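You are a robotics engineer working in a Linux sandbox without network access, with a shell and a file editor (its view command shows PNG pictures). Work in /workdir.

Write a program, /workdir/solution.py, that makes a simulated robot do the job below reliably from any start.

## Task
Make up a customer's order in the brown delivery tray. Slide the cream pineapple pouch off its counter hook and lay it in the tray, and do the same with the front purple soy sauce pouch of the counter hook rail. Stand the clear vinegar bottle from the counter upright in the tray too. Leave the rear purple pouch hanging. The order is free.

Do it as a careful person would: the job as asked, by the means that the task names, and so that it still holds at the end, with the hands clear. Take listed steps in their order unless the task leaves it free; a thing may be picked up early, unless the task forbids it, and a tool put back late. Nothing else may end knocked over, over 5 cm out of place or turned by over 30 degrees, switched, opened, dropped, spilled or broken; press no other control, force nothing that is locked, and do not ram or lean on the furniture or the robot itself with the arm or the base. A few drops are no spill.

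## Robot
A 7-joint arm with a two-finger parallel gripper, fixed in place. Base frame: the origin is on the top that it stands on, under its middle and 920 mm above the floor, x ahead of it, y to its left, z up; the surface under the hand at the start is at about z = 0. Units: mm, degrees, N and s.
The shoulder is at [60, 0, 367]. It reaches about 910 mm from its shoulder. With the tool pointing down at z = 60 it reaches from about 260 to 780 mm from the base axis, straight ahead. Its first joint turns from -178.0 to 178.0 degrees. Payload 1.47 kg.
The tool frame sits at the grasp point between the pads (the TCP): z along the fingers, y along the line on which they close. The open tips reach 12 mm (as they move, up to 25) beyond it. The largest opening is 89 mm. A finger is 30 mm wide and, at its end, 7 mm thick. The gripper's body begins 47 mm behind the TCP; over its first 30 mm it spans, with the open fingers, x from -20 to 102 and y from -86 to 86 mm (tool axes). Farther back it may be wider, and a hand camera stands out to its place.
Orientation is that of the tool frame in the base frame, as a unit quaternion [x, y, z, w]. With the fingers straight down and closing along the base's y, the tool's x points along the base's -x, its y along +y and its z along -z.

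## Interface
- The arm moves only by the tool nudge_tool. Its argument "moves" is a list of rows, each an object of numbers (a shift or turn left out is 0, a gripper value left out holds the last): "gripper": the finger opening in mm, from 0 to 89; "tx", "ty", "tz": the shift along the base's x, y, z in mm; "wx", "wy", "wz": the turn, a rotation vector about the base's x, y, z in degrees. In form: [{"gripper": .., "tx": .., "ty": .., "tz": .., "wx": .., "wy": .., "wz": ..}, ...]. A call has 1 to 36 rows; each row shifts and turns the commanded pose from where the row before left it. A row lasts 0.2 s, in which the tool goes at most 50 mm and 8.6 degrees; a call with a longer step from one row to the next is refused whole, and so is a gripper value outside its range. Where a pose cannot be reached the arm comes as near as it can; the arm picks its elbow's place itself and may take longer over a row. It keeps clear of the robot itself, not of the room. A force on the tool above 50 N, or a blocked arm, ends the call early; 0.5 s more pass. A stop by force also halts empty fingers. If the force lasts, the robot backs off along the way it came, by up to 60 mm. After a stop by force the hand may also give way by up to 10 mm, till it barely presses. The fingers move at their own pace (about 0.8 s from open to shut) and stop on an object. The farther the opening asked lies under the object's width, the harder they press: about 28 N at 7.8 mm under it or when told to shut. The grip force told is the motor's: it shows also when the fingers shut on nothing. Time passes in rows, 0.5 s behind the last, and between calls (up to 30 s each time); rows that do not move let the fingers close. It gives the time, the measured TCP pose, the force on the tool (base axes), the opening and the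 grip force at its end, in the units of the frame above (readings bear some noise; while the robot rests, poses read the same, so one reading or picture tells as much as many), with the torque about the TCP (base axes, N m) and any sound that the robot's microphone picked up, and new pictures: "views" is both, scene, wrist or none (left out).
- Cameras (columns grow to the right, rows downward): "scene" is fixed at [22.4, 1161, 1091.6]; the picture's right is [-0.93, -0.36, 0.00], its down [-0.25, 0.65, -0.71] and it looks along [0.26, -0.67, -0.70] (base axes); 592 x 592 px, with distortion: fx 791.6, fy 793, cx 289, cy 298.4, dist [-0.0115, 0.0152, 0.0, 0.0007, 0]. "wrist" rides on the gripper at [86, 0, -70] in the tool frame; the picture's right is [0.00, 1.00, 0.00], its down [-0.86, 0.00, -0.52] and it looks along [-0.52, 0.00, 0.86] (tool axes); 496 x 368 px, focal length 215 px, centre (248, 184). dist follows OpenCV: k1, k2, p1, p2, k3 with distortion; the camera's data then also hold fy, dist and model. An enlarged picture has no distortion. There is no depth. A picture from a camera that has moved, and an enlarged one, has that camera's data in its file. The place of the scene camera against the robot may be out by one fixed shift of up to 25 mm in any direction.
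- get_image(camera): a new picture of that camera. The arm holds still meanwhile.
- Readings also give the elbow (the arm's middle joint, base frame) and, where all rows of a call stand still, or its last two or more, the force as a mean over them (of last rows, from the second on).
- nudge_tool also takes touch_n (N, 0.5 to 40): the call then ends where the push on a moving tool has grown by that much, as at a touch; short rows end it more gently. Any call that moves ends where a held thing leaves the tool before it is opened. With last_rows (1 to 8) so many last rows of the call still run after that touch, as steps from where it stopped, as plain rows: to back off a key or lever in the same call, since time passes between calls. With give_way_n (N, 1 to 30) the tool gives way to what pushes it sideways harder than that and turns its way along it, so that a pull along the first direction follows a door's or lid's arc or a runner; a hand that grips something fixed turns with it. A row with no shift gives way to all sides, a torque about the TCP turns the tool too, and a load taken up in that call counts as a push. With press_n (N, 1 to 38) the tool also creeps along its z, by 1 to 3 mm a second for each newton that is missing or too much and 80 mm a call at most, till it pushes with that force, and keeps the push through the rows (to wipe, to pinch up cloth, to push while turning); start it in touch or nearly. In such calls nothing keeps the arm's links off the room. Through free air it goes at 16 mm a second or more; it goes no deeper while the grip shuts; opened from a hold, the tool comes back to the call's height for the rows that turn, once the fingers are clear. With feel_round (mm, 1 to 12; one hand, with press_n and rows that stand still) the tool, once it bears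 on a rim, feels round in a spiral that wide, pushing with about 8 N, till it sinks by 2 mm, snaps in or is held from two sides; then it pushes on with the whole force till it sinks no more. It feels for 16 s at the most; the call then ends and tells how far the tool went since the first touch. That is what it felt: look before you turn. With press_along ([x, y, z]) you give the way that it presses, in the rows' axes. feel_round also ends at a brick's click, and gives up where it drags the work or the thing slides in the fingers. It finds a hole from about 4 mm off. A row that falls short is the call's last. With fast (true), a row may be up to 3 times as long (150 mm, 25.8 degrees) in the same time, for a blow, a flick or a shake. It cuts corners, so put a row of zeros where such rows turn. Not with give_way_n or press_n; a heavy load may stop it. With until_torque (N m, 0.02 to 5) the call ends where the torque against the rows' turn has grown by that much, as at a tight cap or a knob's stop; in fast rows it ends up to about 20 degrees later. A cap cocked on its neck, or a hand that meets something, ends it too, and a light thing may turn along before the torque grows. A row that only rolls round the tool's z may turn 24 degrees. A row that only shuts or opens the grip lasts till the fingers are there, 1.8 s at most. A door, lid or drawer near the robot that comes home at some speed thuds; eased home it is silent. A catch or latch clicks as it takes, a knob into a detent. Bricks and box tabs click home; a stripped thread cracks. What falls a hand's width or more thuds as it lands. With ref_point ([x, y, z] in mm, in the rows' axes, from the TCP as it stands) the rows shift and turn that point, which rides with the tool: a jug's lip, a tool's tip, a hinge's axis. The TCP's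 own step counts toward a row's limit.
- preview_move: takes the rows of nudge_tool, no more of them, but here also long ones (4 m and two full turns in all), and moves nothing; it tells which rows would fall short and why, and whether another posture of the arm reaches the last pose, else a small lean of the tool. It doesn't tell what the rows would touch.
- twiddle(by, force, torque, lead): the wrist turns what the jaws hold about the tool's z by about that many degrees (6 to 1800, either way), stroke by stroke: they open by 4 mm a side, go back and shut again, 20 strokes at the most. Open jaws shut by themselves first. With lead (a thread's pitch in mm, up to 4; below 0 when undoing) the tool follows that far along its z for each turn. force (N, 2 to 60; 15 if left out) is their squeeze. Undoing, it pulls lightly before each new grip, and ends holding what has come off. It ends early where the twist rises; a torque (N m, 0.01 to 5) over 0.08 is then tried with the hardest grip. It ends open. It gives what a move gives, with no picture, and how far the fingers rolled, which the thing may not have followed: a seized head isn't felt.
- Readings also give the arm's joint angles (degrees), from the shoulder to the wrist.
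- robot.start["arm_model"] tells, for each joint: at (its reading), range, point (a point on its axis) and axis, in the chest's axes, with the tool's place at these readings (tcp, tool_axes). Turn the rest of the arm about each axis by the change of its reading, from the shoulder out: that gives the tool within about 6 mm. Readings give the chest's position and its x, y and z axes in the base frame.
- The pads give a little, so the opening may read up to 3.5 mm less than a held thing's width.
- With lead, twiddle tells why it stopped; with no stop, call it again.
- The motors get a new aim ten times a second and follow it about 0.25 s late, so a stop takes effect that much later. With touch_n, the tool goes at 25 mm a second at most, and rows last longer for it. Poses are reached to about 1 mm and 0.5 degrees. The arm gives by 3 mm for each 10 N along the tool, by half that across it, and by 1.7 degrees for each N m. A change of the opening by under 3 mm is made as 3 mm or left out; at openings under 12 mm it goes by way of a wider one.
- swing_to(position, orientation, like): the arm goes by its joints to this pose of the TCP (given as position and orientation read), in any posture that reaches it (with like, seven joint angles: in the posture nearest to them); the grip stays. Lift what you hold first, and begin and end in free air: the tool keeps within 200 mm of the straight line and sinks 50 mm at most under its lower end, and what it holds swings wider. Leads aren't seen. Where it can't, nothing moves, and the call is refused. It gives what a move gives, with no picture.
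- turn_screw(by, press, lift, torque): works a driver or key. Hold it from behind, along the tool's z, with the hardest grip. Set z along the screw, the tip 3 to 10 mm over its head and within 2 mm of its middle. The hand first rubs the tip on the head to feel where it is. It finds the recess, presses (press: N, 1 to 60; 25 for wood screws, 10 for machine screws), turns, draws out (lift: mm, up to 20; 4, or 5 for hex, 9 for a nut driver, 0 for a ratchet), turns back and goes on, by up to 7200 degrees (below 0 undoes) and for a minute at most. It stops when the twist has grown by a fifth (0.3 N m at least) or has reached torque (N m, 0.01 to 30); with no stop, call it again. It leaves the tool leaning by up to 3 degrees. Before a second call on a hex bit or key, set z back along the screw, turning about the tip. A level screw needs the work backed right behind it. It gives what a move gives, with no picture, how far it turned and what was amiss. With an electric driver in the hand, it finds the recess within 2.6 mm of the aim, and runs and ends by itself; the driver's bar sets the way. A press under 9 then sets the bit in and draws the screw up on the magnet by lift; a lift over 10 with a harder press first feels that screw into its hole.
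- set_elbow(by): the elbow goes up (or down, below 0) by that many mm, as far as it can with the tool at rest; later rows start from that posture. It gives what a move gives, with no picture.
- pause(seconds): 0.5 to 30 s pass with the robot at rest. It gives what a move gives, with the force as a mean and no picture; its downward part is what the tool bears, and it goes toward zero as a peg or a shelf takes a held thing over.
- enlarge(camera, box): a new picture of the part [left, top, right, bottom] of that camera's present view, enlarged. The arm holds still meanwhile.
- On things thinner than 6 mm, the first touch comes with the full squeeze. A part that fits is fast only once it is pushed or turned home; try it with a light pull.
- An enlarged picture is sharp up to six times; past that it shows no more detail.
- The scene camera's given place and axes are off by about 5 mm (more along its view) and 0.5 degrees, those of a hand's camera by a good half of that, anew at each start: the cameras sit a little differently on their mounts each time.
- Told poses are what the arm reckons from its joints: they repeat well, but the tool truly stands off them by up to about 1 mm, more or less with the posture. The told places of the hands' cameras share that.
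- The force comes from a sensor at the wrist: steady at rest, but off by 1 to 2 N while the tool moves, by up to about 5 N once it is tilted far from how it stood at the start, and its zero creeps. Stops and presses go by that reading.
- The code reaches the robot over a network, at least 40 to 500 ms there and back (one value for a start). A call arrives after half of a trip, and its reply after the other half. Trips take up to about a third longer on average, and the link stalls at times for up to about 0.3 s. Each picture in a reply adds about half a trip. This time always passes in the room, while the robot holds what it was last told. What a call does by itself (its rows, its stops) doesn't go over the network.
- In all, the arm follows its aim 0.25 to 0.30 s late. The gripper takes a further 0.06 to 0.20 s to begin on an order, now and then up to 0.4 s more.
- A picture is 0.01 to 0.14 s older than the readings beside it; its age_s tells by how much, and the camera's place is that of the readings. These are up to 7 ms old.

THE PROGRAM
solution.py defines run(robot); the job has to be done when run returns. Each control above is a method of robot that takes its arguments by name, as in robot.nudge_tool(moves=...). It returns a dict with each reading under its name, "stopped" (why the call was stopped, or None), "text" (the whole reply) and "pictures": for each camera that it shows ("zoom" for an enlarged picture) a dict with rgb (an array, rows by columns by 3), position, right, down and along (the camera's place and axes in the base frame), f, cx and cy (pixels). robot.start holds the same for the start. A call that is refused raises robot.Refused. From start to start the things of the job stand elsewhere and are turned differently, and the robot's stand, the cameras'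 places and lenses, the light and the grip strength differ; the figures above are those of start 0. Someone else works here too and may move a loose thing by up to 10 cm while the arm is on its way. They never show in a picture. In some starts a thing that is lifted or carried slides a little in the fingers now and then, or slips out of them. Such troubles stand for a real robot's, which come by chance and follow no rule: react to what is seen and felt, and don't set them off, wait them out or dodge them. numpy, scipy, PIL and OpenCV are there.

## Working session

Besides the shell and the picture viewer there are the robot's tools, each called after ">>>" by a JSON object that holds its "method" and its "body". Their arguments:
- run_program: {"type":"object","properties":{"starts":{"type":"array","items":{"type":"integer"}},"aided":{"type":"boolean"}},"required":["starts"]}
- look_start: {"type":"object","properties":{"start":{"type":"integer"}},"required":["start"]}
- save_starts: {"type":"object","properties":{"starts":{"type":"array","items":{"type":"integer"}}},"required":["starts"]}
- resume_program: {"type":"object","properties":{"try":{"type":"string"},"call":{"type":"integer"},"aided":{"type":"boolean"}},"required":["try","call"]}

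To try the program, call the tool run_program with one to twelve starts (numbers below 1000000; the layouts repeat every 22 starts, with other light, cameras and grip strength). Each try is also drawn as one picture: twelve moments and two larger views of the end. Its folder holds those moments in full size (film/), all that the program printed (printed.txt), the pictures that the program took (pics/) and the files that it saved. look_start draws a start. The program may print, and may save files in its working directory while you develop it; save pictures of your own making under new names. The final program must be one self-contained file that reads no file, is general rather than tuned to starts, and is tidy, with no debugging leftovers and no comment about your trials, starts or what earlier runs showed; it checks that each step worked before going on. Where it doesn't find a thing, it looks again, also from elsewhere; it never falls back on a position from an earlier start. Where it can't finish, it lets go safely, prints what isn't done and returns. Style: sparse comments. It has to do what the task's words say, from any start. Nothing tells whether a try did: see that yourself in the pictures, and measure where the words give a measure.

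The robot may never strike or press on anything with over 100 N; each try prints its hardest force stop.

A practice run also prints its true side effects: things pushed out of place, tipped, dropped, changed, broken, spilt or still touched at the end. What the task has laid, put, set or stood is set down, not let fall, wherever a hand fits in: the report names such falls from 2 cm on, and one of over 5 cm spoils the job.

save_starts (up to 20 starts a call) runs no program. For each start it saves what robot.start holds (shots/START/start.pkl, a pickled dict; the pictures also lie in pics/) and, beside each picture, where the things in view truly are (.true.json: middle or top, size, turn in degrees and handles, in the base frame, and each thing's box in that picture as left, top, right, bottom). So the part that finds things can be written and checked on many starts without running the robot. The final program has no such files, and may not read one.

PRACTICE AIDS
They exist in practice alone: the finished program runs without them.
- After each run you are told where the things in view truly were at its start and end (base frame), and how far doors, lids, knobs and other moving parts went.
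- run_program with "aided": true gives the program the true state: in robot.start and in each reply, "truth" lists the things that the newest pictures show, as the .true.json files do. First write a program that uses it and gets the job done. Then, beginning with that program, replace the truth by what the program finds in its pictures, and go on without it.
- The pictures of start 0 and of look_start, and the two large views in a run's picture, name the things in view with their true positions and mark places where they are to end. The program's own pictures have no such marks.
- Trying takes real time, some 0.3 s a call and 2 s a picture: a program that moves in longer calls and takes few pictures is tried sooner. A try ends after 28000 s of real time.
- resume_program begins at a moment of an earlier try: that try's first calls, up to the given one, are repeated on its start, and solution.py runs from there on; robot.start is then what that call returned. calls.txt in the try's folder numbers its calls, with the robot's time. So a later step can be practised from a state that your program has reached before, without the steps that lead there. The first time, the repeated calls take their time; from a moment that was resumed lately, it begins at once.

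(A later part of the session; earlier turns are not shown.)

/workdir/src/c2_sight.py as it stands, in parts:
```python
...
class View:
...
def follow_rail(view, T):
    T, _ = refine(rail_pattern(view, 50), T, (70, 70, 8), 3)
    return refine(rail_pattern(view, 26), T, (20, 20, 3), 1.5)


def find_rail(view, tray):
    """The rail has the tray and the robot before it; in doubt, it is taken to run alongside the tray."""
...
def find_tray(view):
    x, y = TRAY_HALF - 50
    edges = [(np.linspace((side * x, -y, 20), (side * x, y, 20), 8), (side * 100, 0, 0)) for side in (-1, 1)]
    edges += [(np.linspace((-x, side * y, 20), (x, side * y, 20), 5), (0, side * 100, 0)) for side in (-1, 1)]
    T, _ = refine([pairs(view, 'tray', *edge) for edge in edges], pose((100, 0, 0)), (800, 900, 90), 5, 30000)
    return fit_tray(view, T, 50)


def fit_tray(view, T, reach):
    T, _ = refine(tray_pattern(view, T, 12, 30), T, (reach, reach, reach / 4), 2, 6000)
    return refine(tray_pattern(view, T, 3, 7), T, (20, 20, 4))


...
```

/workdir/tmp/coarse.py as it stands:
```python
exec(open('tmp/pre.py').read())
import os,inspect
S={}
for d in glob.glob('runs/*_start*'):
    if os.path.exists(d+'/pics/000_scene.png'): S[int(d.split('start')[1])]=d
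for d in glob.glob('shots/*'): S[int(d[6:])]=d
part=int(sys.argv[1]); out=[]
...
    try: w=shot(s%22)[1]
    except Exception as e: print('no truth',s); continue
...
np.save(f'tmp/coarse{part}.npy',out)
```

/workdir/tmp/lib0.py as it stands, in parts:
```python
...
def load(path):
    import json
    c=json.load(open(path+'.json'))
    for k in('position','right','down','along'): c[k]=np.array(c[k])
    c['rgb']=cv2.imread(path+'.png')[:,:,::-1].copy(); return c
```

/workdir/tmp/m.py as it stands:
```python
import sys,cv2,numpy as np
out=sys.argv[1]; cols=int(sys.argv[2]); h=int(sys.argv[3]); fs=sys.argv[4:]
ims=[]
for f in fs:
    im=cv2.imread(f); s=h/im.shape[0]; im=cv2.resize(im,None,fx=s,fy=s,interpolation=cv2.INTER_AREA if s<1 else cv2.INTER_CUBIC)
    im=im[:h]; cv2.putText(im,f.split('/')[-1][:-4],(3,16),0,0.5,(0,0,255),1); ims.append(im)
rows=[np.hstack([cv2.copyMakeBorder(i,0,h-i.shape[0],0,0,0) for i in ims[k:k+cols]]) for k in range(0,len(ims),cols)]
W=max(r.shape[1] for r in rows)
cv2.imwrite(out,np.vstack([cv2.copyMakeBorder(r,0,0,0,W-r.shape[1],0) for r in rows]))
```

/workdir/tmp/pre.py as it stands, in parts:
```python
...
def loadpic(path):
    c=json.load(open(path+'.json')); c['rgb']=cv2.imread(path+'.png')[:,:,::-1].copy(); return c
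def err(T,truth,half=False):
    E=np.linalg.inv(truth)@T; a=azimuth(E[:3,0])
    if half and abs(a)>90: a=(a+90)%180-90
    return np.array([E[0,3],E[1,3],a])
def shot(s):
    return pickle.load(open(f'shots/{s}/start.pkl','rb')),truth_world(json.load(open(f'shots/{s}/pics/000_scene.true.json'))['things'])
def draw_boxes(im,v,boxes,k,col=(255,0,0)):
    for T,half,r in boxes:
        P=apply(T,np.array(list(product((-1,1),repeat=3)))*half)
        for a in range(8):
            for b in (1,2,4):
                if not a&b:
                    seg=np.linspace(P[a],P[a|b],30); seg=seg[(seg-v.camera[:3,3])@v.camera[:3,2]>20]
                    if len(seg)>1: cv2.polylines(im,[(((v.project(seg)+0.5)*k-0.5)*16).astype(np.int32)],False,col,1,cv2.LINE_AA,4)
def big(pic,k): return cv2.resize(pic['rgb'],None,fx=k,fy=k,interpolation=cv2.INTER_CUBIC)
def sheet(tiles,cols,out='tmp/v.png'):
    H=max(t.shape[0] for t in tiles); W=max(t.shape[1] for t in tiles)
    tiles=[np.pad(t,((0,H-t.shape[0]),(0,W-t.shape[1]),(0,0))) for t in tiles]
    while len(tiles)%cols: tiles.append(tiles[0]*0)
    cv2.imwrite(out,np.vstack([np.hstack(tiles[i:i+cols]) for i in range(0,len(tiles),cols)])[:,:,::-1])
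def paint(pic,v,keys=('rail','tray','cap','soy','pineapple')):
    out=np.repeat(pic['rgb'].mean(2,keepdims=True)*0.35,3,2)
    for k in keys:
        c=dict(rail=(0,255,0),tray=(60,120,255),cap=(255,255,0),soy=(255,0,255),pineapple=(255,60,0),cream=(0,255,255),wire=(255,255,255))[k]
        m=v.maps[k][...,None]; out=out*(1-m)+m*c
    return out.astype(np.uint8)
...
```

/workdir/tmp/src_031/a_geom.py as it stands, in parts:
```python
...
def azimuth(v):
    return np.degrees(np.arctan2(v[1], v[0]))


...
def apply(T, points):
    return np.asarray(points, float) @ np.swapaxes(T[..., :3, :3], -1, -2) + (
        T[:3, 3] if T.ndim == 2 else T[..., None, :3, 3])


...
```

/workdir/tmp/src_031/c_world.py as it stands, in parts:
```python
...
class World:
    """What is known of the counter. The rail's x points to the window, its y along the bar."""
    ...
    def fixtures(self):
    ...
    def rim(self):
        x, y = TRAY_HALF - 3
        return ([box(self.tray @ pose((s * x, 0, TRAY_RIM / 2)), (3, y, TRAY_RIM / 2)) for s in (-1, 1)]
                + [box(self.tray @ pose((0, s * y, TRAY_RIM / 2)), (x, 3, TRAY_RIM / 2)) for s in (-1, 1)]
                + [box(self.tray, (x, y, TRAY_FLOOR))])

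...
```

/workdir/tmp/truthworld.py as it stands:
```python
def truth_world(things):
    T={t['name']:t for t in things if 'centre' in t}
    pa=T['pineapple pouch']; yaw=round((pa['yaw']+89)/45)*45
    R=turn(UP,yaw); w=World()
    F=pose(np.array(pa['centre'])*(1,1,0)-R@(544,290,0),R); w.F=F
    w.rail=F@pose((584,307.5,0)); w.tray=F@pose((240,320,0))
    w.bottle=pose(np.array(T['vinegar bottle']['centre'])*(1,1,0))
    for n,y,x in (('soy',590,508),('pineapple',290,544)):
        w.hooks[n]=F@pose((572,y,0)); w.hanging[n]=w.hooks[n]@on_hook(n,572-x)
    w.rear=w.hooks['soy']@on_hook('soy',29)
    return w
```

```bash
cd /workdir && cut -c1-200 runs/055_start318/log.txt; ls runs/055_start318/pics | head -30; echo; sed -n 1,75p runs/055_start314/log.txt | cut -c1-260
```

```text
coarse 0.5 0.83
  7.0 swing dq 2.2 p[173,293,509] F[-0.1,0.0,0.0] w88.8/0 q[65,-31,5,116,-2,93,-119] 
  8.4 swing dq 0.5 p[140,140,567] F[-0.4,-0.1,0.0] w88.8/0 q[68,-54,0,117,-6,112,-127] 
  9.3 grip 89.0 p[140,140,567] F[0.5,-0.2,0.2] w88.8/0 q[68,-54,0,117,-6,113,-127] 
   view 0
fine 0.19 0.65 [3.3 2.1 2.2]
  13.3 swing dq 0.6 p[218,63,661] F[0.7,0.2,0.0] w88.8/0 q[37,-38,-2,89,-8,126,-99] 
  14.9 swing dq 0.7 p[234,-46,724] F[-0.4,-0.3,0.4] w88.8/0 q[6,-22,-6,62,-9,140,-71] 
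  16.6 swing dq 1.1 p[215,-73,709] F[0.4,0.2,-0.1] w88.8/0 q[-26,-24,2,67,-2,140,-31] 
  18.3 swing dq 2.7 p[204,-100,692] F[-0.2,-0.8,0.4] w88.8/0 q[-57,-26,10,72,4,139,9] 
  20.0 swing dq 3.5 p[192,-138,668] F[0.2,-0.1,0.2] w88.8/0 q[-88,-27,18,77,11,138,48] 
  21.3 swing dq 3.7 p[122,-95,626] F[0.1,-0.4,0.4] w88.8/0 q[-90,-43,9,96,5,136,50] 
  22.6 swing dq 2.1 p[68,-41,565] F[0.1,0.1,0.7] w88.8/0 q[-97,-60,3,114,1,135,48] 
  23.5 grip 89.0 p[68,-41,565] F[0.3,0.0,0.5] w88.8/0 q[-97,-60,3,114,1,135,48] 
   view 1
fine 0.17 0.05 [3.3 2.1 2.2]
  25.7 swing dq 1.9 p[68,-41,565] F[0.4,0.1,0.6] w88.8/0 q[-97,-60,3,114,1,135,48] 
  26.6 grip 89.0 p[68,-41,565] F[0.2,-0.1,0.6] w88.8/0 q[-97,-60,3,114,1,135,48] 
   view 2
fine 0.18 0.05 [3.3 2.1 2.2]
  29.4 swing dq 1.4 p[12,-67,552] F[0.8,-0.5,0.3] w88.8/0 q[-127,-54,2,116,-1,130,17] 
  30.8 swing dq 5.4 p[-56,-40,532] F[0.4,-0.3,0.2] w88.8/0 q[-148,-47,-2,118,-4,126,-8] 
  31.8 grip 89.0 p[-56,-40,532] F[0.2,-0.4,0.0] w88.8/0 q[-148,-47,-2,118,-4,126,-8] 
   view 3
fine 0.09 0.33 [3.3 2.1 2.2]
000_scene.json
000_scene.png
000_wrist.json
000_wrist.png
005_wrist.json
005_wrist.png
016_wrist.json
016_wrist.png
020_wrist.json
020_wrist.png
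025_wrist.json
025_wrist.png

coarse 0.46 0.51
  6.9 swing dq 0.6 p[206,402,567] F[-0.4,0.1,-0.1] w88.8/0 q[73,-6,1,84,-7,99,-107] 
  7.9 grip 89.0 p[206,403,567] F[0.0,0.0,-0.3] w88.8/0 q[73,-6,1,84,-6,100,-107] 
   view 0
fine 0.36 0.83 [4.2 1.9 6.9]
  world rail [580.6 414.1] 0.2 tray [240.7 423.1] 0.2 bottle [494.9 122.7] {'soy': (array([573.8, 689.9]), np.float64(-0.5)), 'pineapple': (array([575.7, 391.9]), np.float64(-0.0))} {'soy': array([508.7, 697.5, 194.5]), 'pineapple': array([544.2, 392. , 216.5]
  11.8 grip 60.0 p[206,403,567] F[0.0,0.0,-0.4] w59.9/0 q[73,-6,1,84,-6,100,-107] 
  13.4 swing dq 2.6 p[350,271,494] F[-0.1,0.0,-0.4] w59.9/0 q[72,-22,-12,114,-28,84,-127] 
  15.0 swing dq 2.2 p[390,162,369] F[0.0,-0.1,-0.3] w59.9/0 q[73,-38,-26,145,-50,68,-147] 
   view 1
  world rail [580.6 414.1] 0.2 tray [240.7 423.1] 0.2 bottle [494.8 119.7] {'soy': (array([573.8, 689.9]), np.float64(-0.5)), 'pineapple': (array([575.7, 391.9]), np.float64(-0.0))} {'soy': array([508.7, 697.5, 194.5]), 'pineapple': array([544.2, 392. , 216.5]
  18.5 swing dq 0.9 p[430,153,334] F[0.1,0.3,-0.5] w59.9/0 q[46,-21,-12,140,-34,56,-122] 
  20.0 swing dq 2.1 p[481,134,260] F[0.1,-0.2,-0.2] w59.9/0 q[24,-4,-1,135,-20,45,-98] 
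   view 2
cap offset [-1.9  0.1] 0.98
  24.3 move p[491,120,192] F[0.2,0.0,-0.2] w59.9/0 q[22,5,-2,138,-25,33,-95] 
  27.8 grip 0.0 p[491,120,192] F[-0.5,0.3,0.1] w30.5/28 q[22,5,-2,138,-25,33,-96] 
tray check [-28.6 -12.2   0. ] -0.5 0.54 True
  32.0 move p[491,120,246] F[0.0,-0.1,-4.5] w30.5/28 q[22,-2,-2,135,-20,42,-100] 
  33.0 move p[491,120,246] F[-0.1,-0.1,-4.4] w30.5/28 q[22,-2,-2,135,-20,42,-100] 
  34.0 move p[492,120,247] F[-0.1,0.0,-4.3] w30.5/28 q[22,-2,-2,135,-20,42,-100] 
  40.6 move p[155,584,246] F[-0.1,-0.1,-4.5] w30.5/28 q[66,38,26,79,-27,78,-37] 
tray check [0.4 3.7 0. ] 0.1 0.54 False
  43.1 move p[155,584,229] F[0.1,-0.1,-4.2] w30.5/28 q[66,39,26,80,-28,76,-37] stopped in row 6: the force on the tool changed by as much as was asked
foot [157.3 582.   36.8]
  51.1 move p[248,456,246] F[0.0,0.0,-4.3] w30.5/28 q[49,16,26,111,-22,64,-49] 
  59.1 move p[352,313,247] F[0.1,-0.1,-4.3] w30.5/28 q[35,0,18,132,-19,52,-70] 
  67.1 move p[456,168,246] F[0.2,-0.2,-4.4] w30.5/28 q[23,-4,6,137,-20,44,-93] 
  72.7 move p[489,124,192] F[0.0,-0.3,-3.2] w30.5/28 q[19,5,2,138,-25,34,-95] 
  74.5 grip 60.0 p[488,124,192] F[0.2,-0.2,-0.3] w59.7/0 q[19,5,2,138,-25,33,-95] 
  78.1 move p[477,138,261] F[0.3,0.0,-0.2] w59.7/0 q[20,-4,3,136,-19,45,-98] 
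TROUBLE bottle it didn't come to stand on the tray's floor
  81.2 swing dq 3.3 p[403,328,415] F[0.2,-0.1,-0.4] w59.7/0 q[44,-4,5,109,-13,73,-102] 
  82.8 swing dq 1.8 p[197,412,567] F[0.1,-0.2,-0.9] w59.7/0 q[74,-4,2,82,-7,100,-106] 
  85.2 grip 89.0 p[197,413,568] F[0.0,0.0,-0.4] w88.3/0 q[74,-4,2,82,-7,100,-106] 
   view 3
fine 0.35 0.85 [4.2 1.9 6.9]
  world rail [580.6 414.1] 0.2 tray [241.  423.3] 0.1 bottle [493.5 118.3] {'soy': (array([573.8, 689.9]), np.float64(-0.5)), 'pineapple': (array([575.7, 391.9]), np.float64(-0.0))} {'soy': array([508. , 697.5, 194.6]), 'pineapple': array([543.7, 392. , 216.6]
  88.5 grip 60.0 p[197,413,568] F[0.2,0.2,-0.4] w59.7/0 q[74,-4,2,82,-7,100,-106] 
  90.3 swing dq 2.3 p[348,275,498] F[0.1,0.1,-0.3] w59.7/0 q[72,-22,-11,114,-28,84,-127] 
  92.0 swing dq 2.4 p[389,158,369] F[0.0,0.3,-0.2] w59.7/0 q[72,-39,-26,146,-49,68,-147] 
   view 4
  world rail [580.6 414.1] 0.2 tray [241.  423.3] 0.1 bottle [492.5 124.1] {'soy': (array([573.8, 689.9]), np.float64(-0.5)), 'pineapple': (array([575.7, 391.9]), np.float64(-0.0))} {'soy': array([508. , 697.5, 194.6]), 'pineapple': array([543.7, 392. , 216.6]
  96.7 swing dq 0.4 p[427,144,334] F[0.1,0.2,-0.1] w59.7/0 q[44,-19,-13,136,-24,60,-141] 
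  98.2 swing dq 3.1 p[493,124,262] F[0.1,-0.4,-0.4] w59.7/0 q[19,1,-3,127,0,52,-134] 
   view 5
cap offset [-2.5  0.3] 0.99
  102.5 move p[491,123,193] F[0.4,-0.1,-0.4] w59.7/0 q[19,8,-3,132,1,40,-135] 
  105.4 grip 0.0 p[491,122,193] F[0.0,-0.7,-0.2] w30.8/28 q[19,8,-3,132,1,40,-135] 
tray check [0.1 0.4 0. ] 0.1 0.54 False
  109.5 move p[492,122,247] F[0.1,0.0,-4.7] w30.8/28 q[18,2,-3,129,0,49,-134] 
  111.7 move p[413,214,247] F[0.2,-0.1,-4.5] w30.8/28 q[26,-4,6,136,1,48,-119] 
  112.7 move p[414,214,246] F[0.3,0.0,-4.4] w30.8/28 q[26,-4,6,136,1,48,-119] 
  118.1 move p[185,595,246] F[0.4,-0.5,-4.8] w30.8/28 q[59,33,24,88,-15,62,-63] 
tray check [0.6 0.7 0. ] 0.3 0.55 False
  120.7 move p[185,596,217] F[0.1,-0.2,-4.5] w30.8/28 q[59,35,24,90,-16,58,-62] 
  124.8 move p[186,596,197] F[0.0,-0.4,-2.7] w30.8/28 q[59,37,24,90,-17,56,-62] stopped in row 17: the force on the tool changed by as much as was asked
foot [185.6 595.2   4. ]
  126.1 grip 60.0 p[186,596,197] F[0.3,-0.1,-0.4] w59.9/0 q[59,37,24,90,-17,56,-62] 
  129.7 move p[185,596,267] F[0.2,0.0,-0.2] w59.9/0 q[59,32,26,86,-14,65,-63] 
  131.2 swing dq 1.7 p[206,528,424] F[0.2,0.1,-0.2] w59.9/0 q[66,14,15,84,-11,83,-84] 
  132.6 swing dq 15.1 p[197,413,568] F[0.1,-0.3,-0.4] w59.9/0 q[60,-4,14,82,-6,100,-106] 
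  134.0 grip 89.0 p[197,413,568] F[0.3,0.0,-0.4] w88.8/0 q[60,-4,14,82,-6,100,-106] 
   view 6
fine 0.41 0.8 [4.2 1.9 6.9]
  world rail [580.6 414.1] 0.2 tray [240.7 422.9] 0.1 bottle [185.6 595.2] {'soy': (array([573.8, 689.9]), np.float64(-0.5)), 'pineapple': (array([575.7, 391.9]), np.float64(-0.0))} {'soy': array([508.6, 697.5, 194.5]), 'pineapple': array([543.6, 392. , 216.6]
  137.9 grip 24.0 p[197,413,568] F[0.1,-0.1,-0.5] w24.0/0 q[60,-4,14,82,-6,100,-106] 
  140.4 swing dq 0.7 p[395,629,416] F[0.1,0.0,-0.4] w24.0/0 q[66,28,1,76,-21,51,-29] 
   view 7
  143.2 swing dq 0.5 p[410,618,399] F[0.2,0.0,-0.4] w24.0/0 q[48,27,20,82,-28,45,-90] 
  145.3 swing dq 0.3 p[412,610,414] F[0.5,0.4,-0.3] w24.0/0 q[28,26,40,88,-34,40,-150] 
   view 8
  world rail [580.6 414.1] 0.2 tray [240.7 422.9] 0.1 bottle [185.6 595.2] {'soy': (array([566.9, 689.7]), np.float64(0.1)), 'pineapple': (array([575.7, 391.9]), np.float64(-0.0))} {'soy': array([509.2, 696.6, 194.2]), 'pineapple': array([543.6, 392. , 216.6])
  148.1 swing dq 2.0 p[417,602,301] F[0.4,-0.4,-0.5] w24.0/0 q[43,32,17,87,9,40,-133] 
  150.0 swing dq 1.2 p[446,608,258] F[0.1,-0.2,-0.5] w24.0/0 q[62,38,-12,86,56,40,-118] 
```

```bash
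cd /workdir && python3 tmp/m.py tmp/v.png 3 400 $(ls runs/055_start318/pics/*.png | head -6)
```

```text
(no output)
```

View /workdir/tmp/v.png

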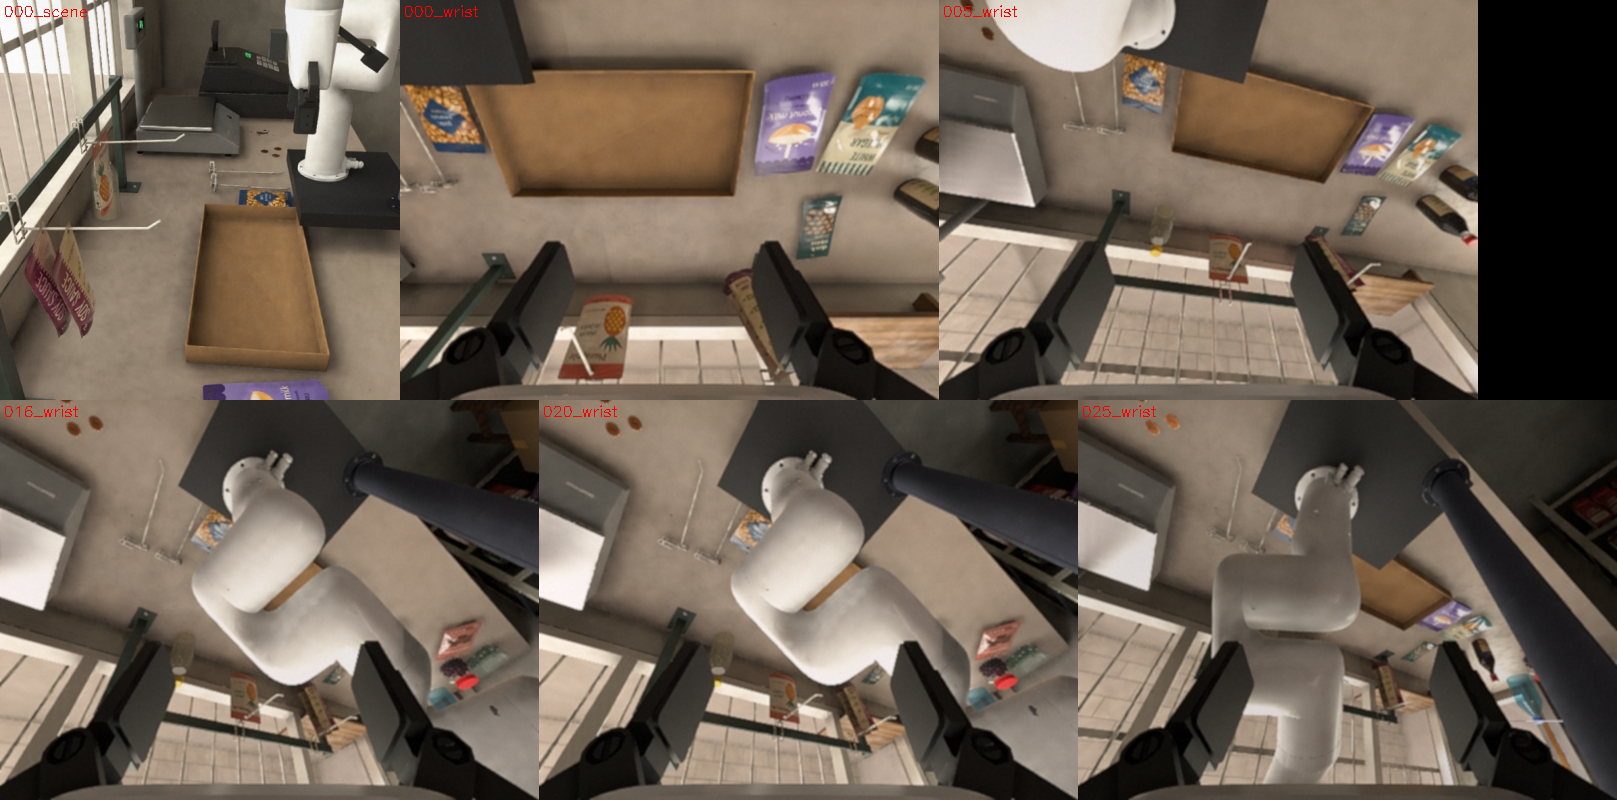

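```bash
cd /workdir; ls runs/055_start314/pics | head -30; cat tmp/offall.sh tmp/coarse.sh; ls tmp
```

```text
000_scene.json
000_scene.png
000_wrist.json
000_wrist.png
004_wrist.json
004_wrist.png
005_scene.json
005_scene.png
010_wrist.json
010_wrist.png
015_wrist.json
015_wrist.png
020_scene.json
020_scene.png
028_scene.json
028_scene.png
041_scene.json
041_scene.png
042_wrist.json
042_wrist.png
047_wrist.json
047_wrist.png
048_scene.json
048_scene.png
053_wrist.json
053_wrist.png
058_wrist.json
058_wrist.png
063_scene.json
063_scene.png
#!/bin/bash
cd /workdir; export OMP_NUM_THREADS=1 OPENBLAS_NUM_THREADS=1
python3 tmp/off.py ${1:-0} $(seq 0 2 21) > tmp/o1.txt 2>&1 & python3 tmp/off.py ${1:-0} $(seq 1 2 21) > tmp/o2.txt 2>&1; wait; sort -n tmp/o1.txt tmp/o2.txt
cd /workdir; export OMP_NUM_THREADS=1 OPENBLAS_NUM_THREADS=1
python3 tmp/coarse.py 0 & python3 tmp/coarse.py 1; wait
python3 - <<'P'
import numpy as np
np.set_printoptions(precision=2,suppress=True,linewidth=170)
A=np.vstack([np.load(f'tmp/coarse{k}.npy') for k in (0,1)]); A=A[np.argsort(A[:,0])]
print(len(A),'time',A[:,-1].mean(),'rail marks',np.percentile(A[:,1],(0,2,10,50)),'tray',np.percentile(A[:,5],(0,2,10,50)))
print('err pct',np.percentile(np.abs(A[:,[2,3,4,6,7,8]]),(50,90,98),axis=0))
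bad=(np.abs(A[:,2])>45)|(np.abs(A[:,3])>90)|(np.abs(A[:,4])>6)|(A[:,1]<0.25)|(np.abs(A[:,6:8]).max(1)>35)|(np.abs(A[:,8])>5)|(A[:,5]<0.35)
print(A[bad][:,:-1])
P
aided1.py
aided2.py
aided3.py
build.sh
c134.py
c304.py
cling.py
coarse.py
coarse.sh
coarse0.npy
coarse1.npy
col.py
dbg.py
dev.py
f_job_015.py
faults.py
grips.py
k.py
lib0.py
ly.py
ly2.py
ly3.py
ly4.py
ly5.py
ly6.py
lying_new.py
m.py
mont.py
o1.txt
o2.txt
off.py
offall.sh
ov.py
pr.sh
pre.py
rel.py
s1.py
s10.py
s2.py
s3.py
s4.py
s5.py
s6.py
s7.py
s8.py
s9.py
scene_a.png
scene_b.png
src_026
src_031
sum.py
t1.py
t2.py
top.py
truthworld.py
v.png
v2.png
w0.png
w1.png
w2.png
w3.png
wrist_a.png
wrist_b.png
x1.py
x2.py
x_fault.py
x_faults.py
x_lib.py
x_pick.py
x_rel.py
x_stuck.py
```

```bash
cd /workdir && cat tmp/coarse.py tmp/c134.py; cat runs/055_start318/pics/000_scene.json | head -40; cat runs/055_start318/pics/005_wrist.json
```

```text
exec(open('tmp/pre.py').read())
import os,inspect
S={}
for d in glob.glob('runs/*_start*'):
    if os.path.exists(d+'/pics/000_scene.png'): S[int(d.split('start')[1])]=d
for d in glob.glob('shots/*'): S[int(d[6:])]=d
part=int(sys.argv[1]); out=[]
for s in eval(os.environ.get('WHICH','sorted(S)'))[part::2]:
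    try: w=shot(s%22)[1]
    except Exception as e: print('no truth',s); continue
    v=View(loadpic(S[s]+'/pics/000_'+os.environ.get('CAM','scene'))); t=time.process_time()
    tray,tm=find_tray(v)
    rail,rm=find_rail(v,tray)
    out.append((s,rm,*err(rail,w.rail),tm,*err(tray,w.tray,True),follow_rail(v,w.rail)[1],time.process_time()-t))
np.save(f'tmp/coarse{part}.npy',out)
exec(open('tmp/pre.py').read())
d=sys.argv[1]
pic=loadpic(d+'/pics/000_scene'); v=View(pic)
(rail,rm),(tray,tm)=find_rail([v]),find_tray([v])
print(rail[:2,3],azimuth(rail[:3,0]),rm,tray[:2,3],azimuth(tray[:3,0]),tm)
w=World(); w.rail,w.tray=rail,tray
im=big(pic,1.5); draw_boxes(im,v,w.fixtures()[2:4]+w.rim(),1.5)
sheet([im,cv2.resize(paint(pic,v),None,fx=1.5,fy=1.5)],2,'tmp/v2.png')
{"position": [289.7, 1097.6, 635.9], "right": [-0.9965, -0.0831, 0.0], "down": [-0.0411, 0.4927, -0.8692], "along": [0.0722, -0.8662, -0.4944], "f": 692.5, "cx": 289.0, "cy": 298.4, "fy": 693.7, "dist": [-0.0115, 0.0152, 0.0, 0.0007, 0], "model": "radial", "age_s": 0.104}{"position": [49.7, 117.6, 625.3], "right": [-0.2323, 0.9726, 0.001], "down": [0.7679, 0.1828, 0.6139], "along": [0.597, 0.1434, -0.7894], "f": 215.3, "cx": 248.0, "cy": 184.0, "age_s": 0.038}
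```

```bash
cd /workdir && cat tmp/pre.py; cat > tmp/c318.py <<'E'
exec(open('tmp/pre.py').read())
d=sys.argv[1]; s=int(d.split('start')[1]); wt=shot(s%22)[1]
pic=loadpic(d+'/pics/000_scene'); v=View(pic)
tray,tm=find_tray(v); rail,rm=find_rail(v,tray)
print('rail',rail[:2,3],azimuth(rail[:3,0]),rm,'tray',tray[:2,3],azimuth(tray[:3,0]),tm)
print('true',wt.rail[:2,3],azimuth(wt.rail[:3,0]),follow_rail(v,wt.rail)[1])
w=World(); w.rail,w.tray=rail,tray
im=big(pic,1.3); draw_boxes(im,v,w.fixtures()[2:4]+w.fixtures()[6:7]+w.rim(),1.3)
sheet([im,cv2.resize(paint(pic,v),None,fx=1.3,fy=1.3)],2,'tmp/v.png')
E
python3 tmp/c318.py runs/055_start318
```

```text
import pickle,json,time,sys,glob
exec(''.join(open(f).read() for f in ('src/a_geom.py','src/b_model.py','src/c_world.py','src/c2_sight.py','src/d_plan.py','tmp/truthworld.py')))
np.set_printoptions(precision=1,suppress=True,linewidth=170)
def loadpic(path):
    c=json.load(open(path+'.json')); c['rgb']=cv2.imread(path+'.png')[:,:,::-1].copy(); return c
def err(T,truth,half=False):
    E=np.linalg.inv(truth)@T; a=azimuth(E[:3,0])
    if half and abs(a)>90: a=(a+90)%180-90
    return np.array([E[0,3],E[1,3],a])
def shot(s):
    return pickle.load(open(f'shots/{s}/start.pkl','rb')),truth_world(json.load(open(f'shots/{s}/pics/000_scene.true.json'))['things'])
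def draw_boxes(im,v,boxes,k,col=(255,0,0)):
    for T,half,r in boxes:
        P=apply(T,np.array(list(product((-1,1),repeat=3)))*half)
        for a in range(8):
            for b in (1,2,4):
                if not a&b:
                    seg=np.linspace(P[a],P[a|b],30); seg=seg[(seg-v.camera[:3,3])@v.camera[:3,2]>20]
                    if len(seg)>1: cv2.polylines(im,[(((v.project(seg)+0.5)*k-0.5)*16).astype(np.int32)],False,col,1,cv2.LINE_AA,4)
def big(pic,k): return cv2.resize(pic['rgb'],None,fx=k,fy=k,interpolation=cv2.INTER_CUBIC)
def sheet(tiles,cols,out='tmp/v.png'):
    H=max(t.shape[0] for t in tiles); W=max(t.shape[1] for t in tiles)
    tiles=[np.pad(t,((0,H-t.shape[0]),(0,W-t.shape[1]),(0,0))) for t in tiles]
    while len(tiles)%cols: tiles.append(tiles[0]*0)
    cv2.imwrite(out,np.vstack([np.hstack(tiles[i:i+cols]) for i in range(0,len(tiles),cols)])[:,:,::-1])
def paint(pic,v,keys=('rail','tray','cap','soy','pineapple')):
    out=np.repeat(pic['rgb'].mean(2,keepdims=True)*0.35,3,2)
    for k in keys:
        c=dict(rail=(0,255,0),tray=(60,120,255),cap=(255,255,0),soy=(255,0,255),pineapple=(255,60,0),cream=(0,255,255),wire=(255,255,255))[k]
        m=v.maps[k][...,None]; out=out*(1-m)+m*c
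    return out.astype(np.uint8)
def looks(s):
    pics,truth,first=pickle.load(open(f'runs/013_start{s}/looks.pkl','rb')); return pics,shot(s)[1],first
LS=(0,4,13,15,17,19,26,33)
rail [512.1 232.7] 13.95345263208883 0.4975117 tray [233.2 302.4] -0.01835503434779068 0.82826984
true [584.  307.5] 0.0 0.35853428
```

View /workdir/tmp/v.png

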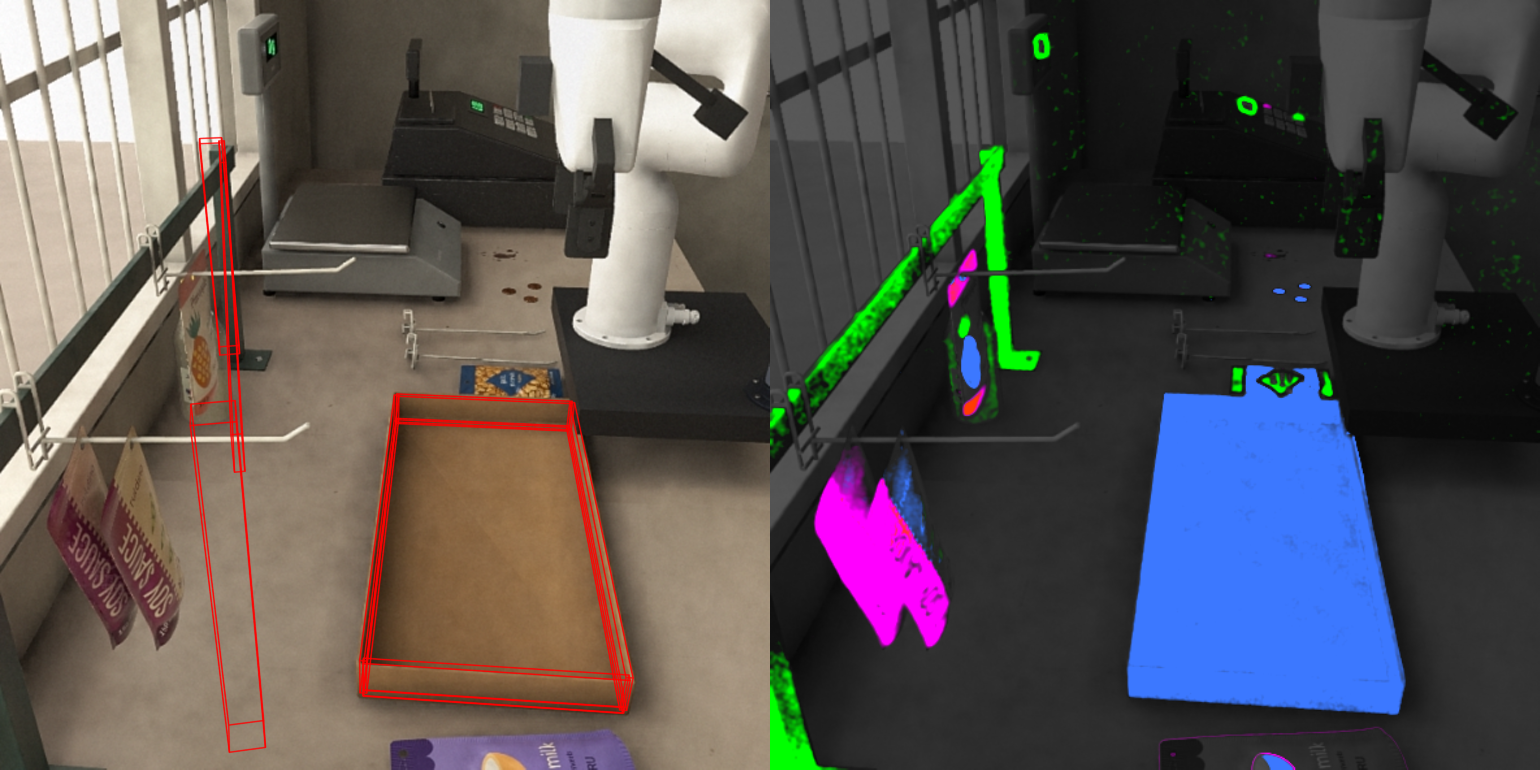

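```bash
cd /workdir && cat > tmp/c314.py <<'E'
exec(open('tmp/pre.py').read())
d='runs/055_start314'; wt=shot(314%22)[1]; tiles=[]
for n in ('000','005','020','048'):
    pic=loadpic(f'{d}/pics/{n}_scene'); v=View(pic)
    T,m=fit_tray(v,wt.tray,70); print(n,err(T,wt.tray,True),round(m,2))
    w=World(); w.tray=T
    im=big(pic,0.8); draw_boxes(im,v,w.rim()[:4],0.8)
    tiles+=[im,cv2.resize(paint(pic,v),None,fx=.8,fy=.8)]
sheet(tiles,4,'tmp/v.png')
E
python3 tmp/c314.py
```

```text
000 [11.6 -6.8 -0.1] 0.51
005 [40.4  5.6  0.4] 0.33
020 [11.7 -6.9 -0.1] 0.54
048 [40.3  5.9  0.3] 0.32
```

View /workdir/tmp/v.png

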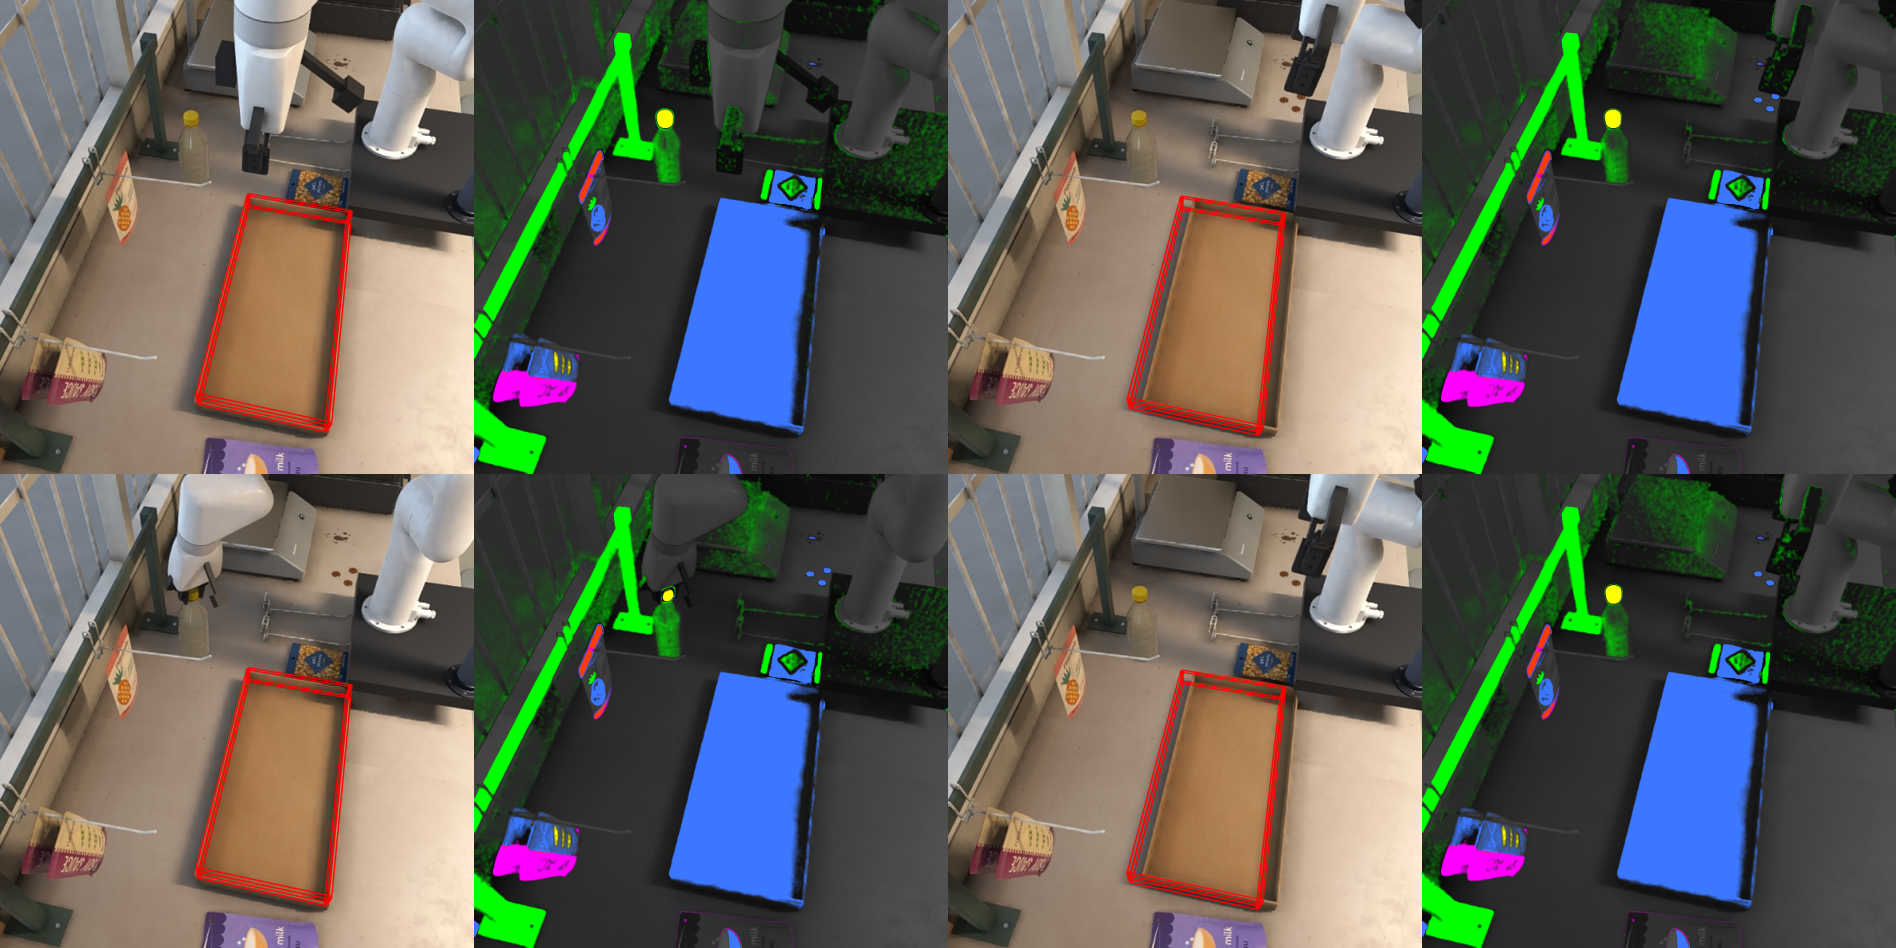

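```bash
cd /workdir && cp -r src tmp/src_055 && cat > tmp/eye.py <<'E'
exec(open('tmp/pre.py').read())
import os
S={}
for d in glob.glob('runs/*_start*'):
    if os.path.exists(d+'/pics/000_scene.png'): S[int(d.split('start')[1])]=d
for d in glob.glob('shots/*'): S[int(d[6:])]=d
E=[]
for s in sorted(S):
    w=shot(s%22)[1]; c=json.load(open(S[s]+'/pics/000_scene.json'))
    E.append((s,*apply(np.linalg.inv(w.rail),c['position'])))
E=np.array(E); print(len(E)); print(np.percentile(E[:,1:],(0,2,10,50,90,98,100),axis=0)); print(E[np.argsort(-E[:,1])[:8]])
print([ (err(shot(s)[1].tray,shot(s)[1].rail,True)) for s in (0,1,4,13)])
V=[d for d in glob.glob('runs/*_start*') if os.path.exists(d+'/views.pkl')]; print(len(V),len({d.split('start')[1] for d in V}))
E
python3 tmp/eye.py; nproc
```

```text
224
[[-1614.2  -743.6   635.4]
 [-1083.   -635.2   641.8]
 [ -922.3  -453.9   678.1]
 [ -536.3   505.6   815.9]
 [   44.3   772.9   969.9]
 [  113.3   925.3  1178.9]
 [  169.   1018.1  1209.2]]
[[ 265.   169.  -177.1  895.1]
 [ 210.   142.4  248.4  914.9]
 [ 294.   134.4 -265.1  914.7]
 [ 319.   132.1  619.9  736. ]
 [ 280.   115.8  576.7  775.1]
 [  47.   110.4  596.9  713. ]
 [ 245.    96.3  480.9  852.4]
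 [ 264.    95.4  621.5  776.9]]
[array([-344. ,   12.5,    0. ]), array([-344. ,   12.5,    0. ]), array([-344. ,   12.5,    0. ]), array([-344. ,   12.5,    0. ])]
111 96
2
```

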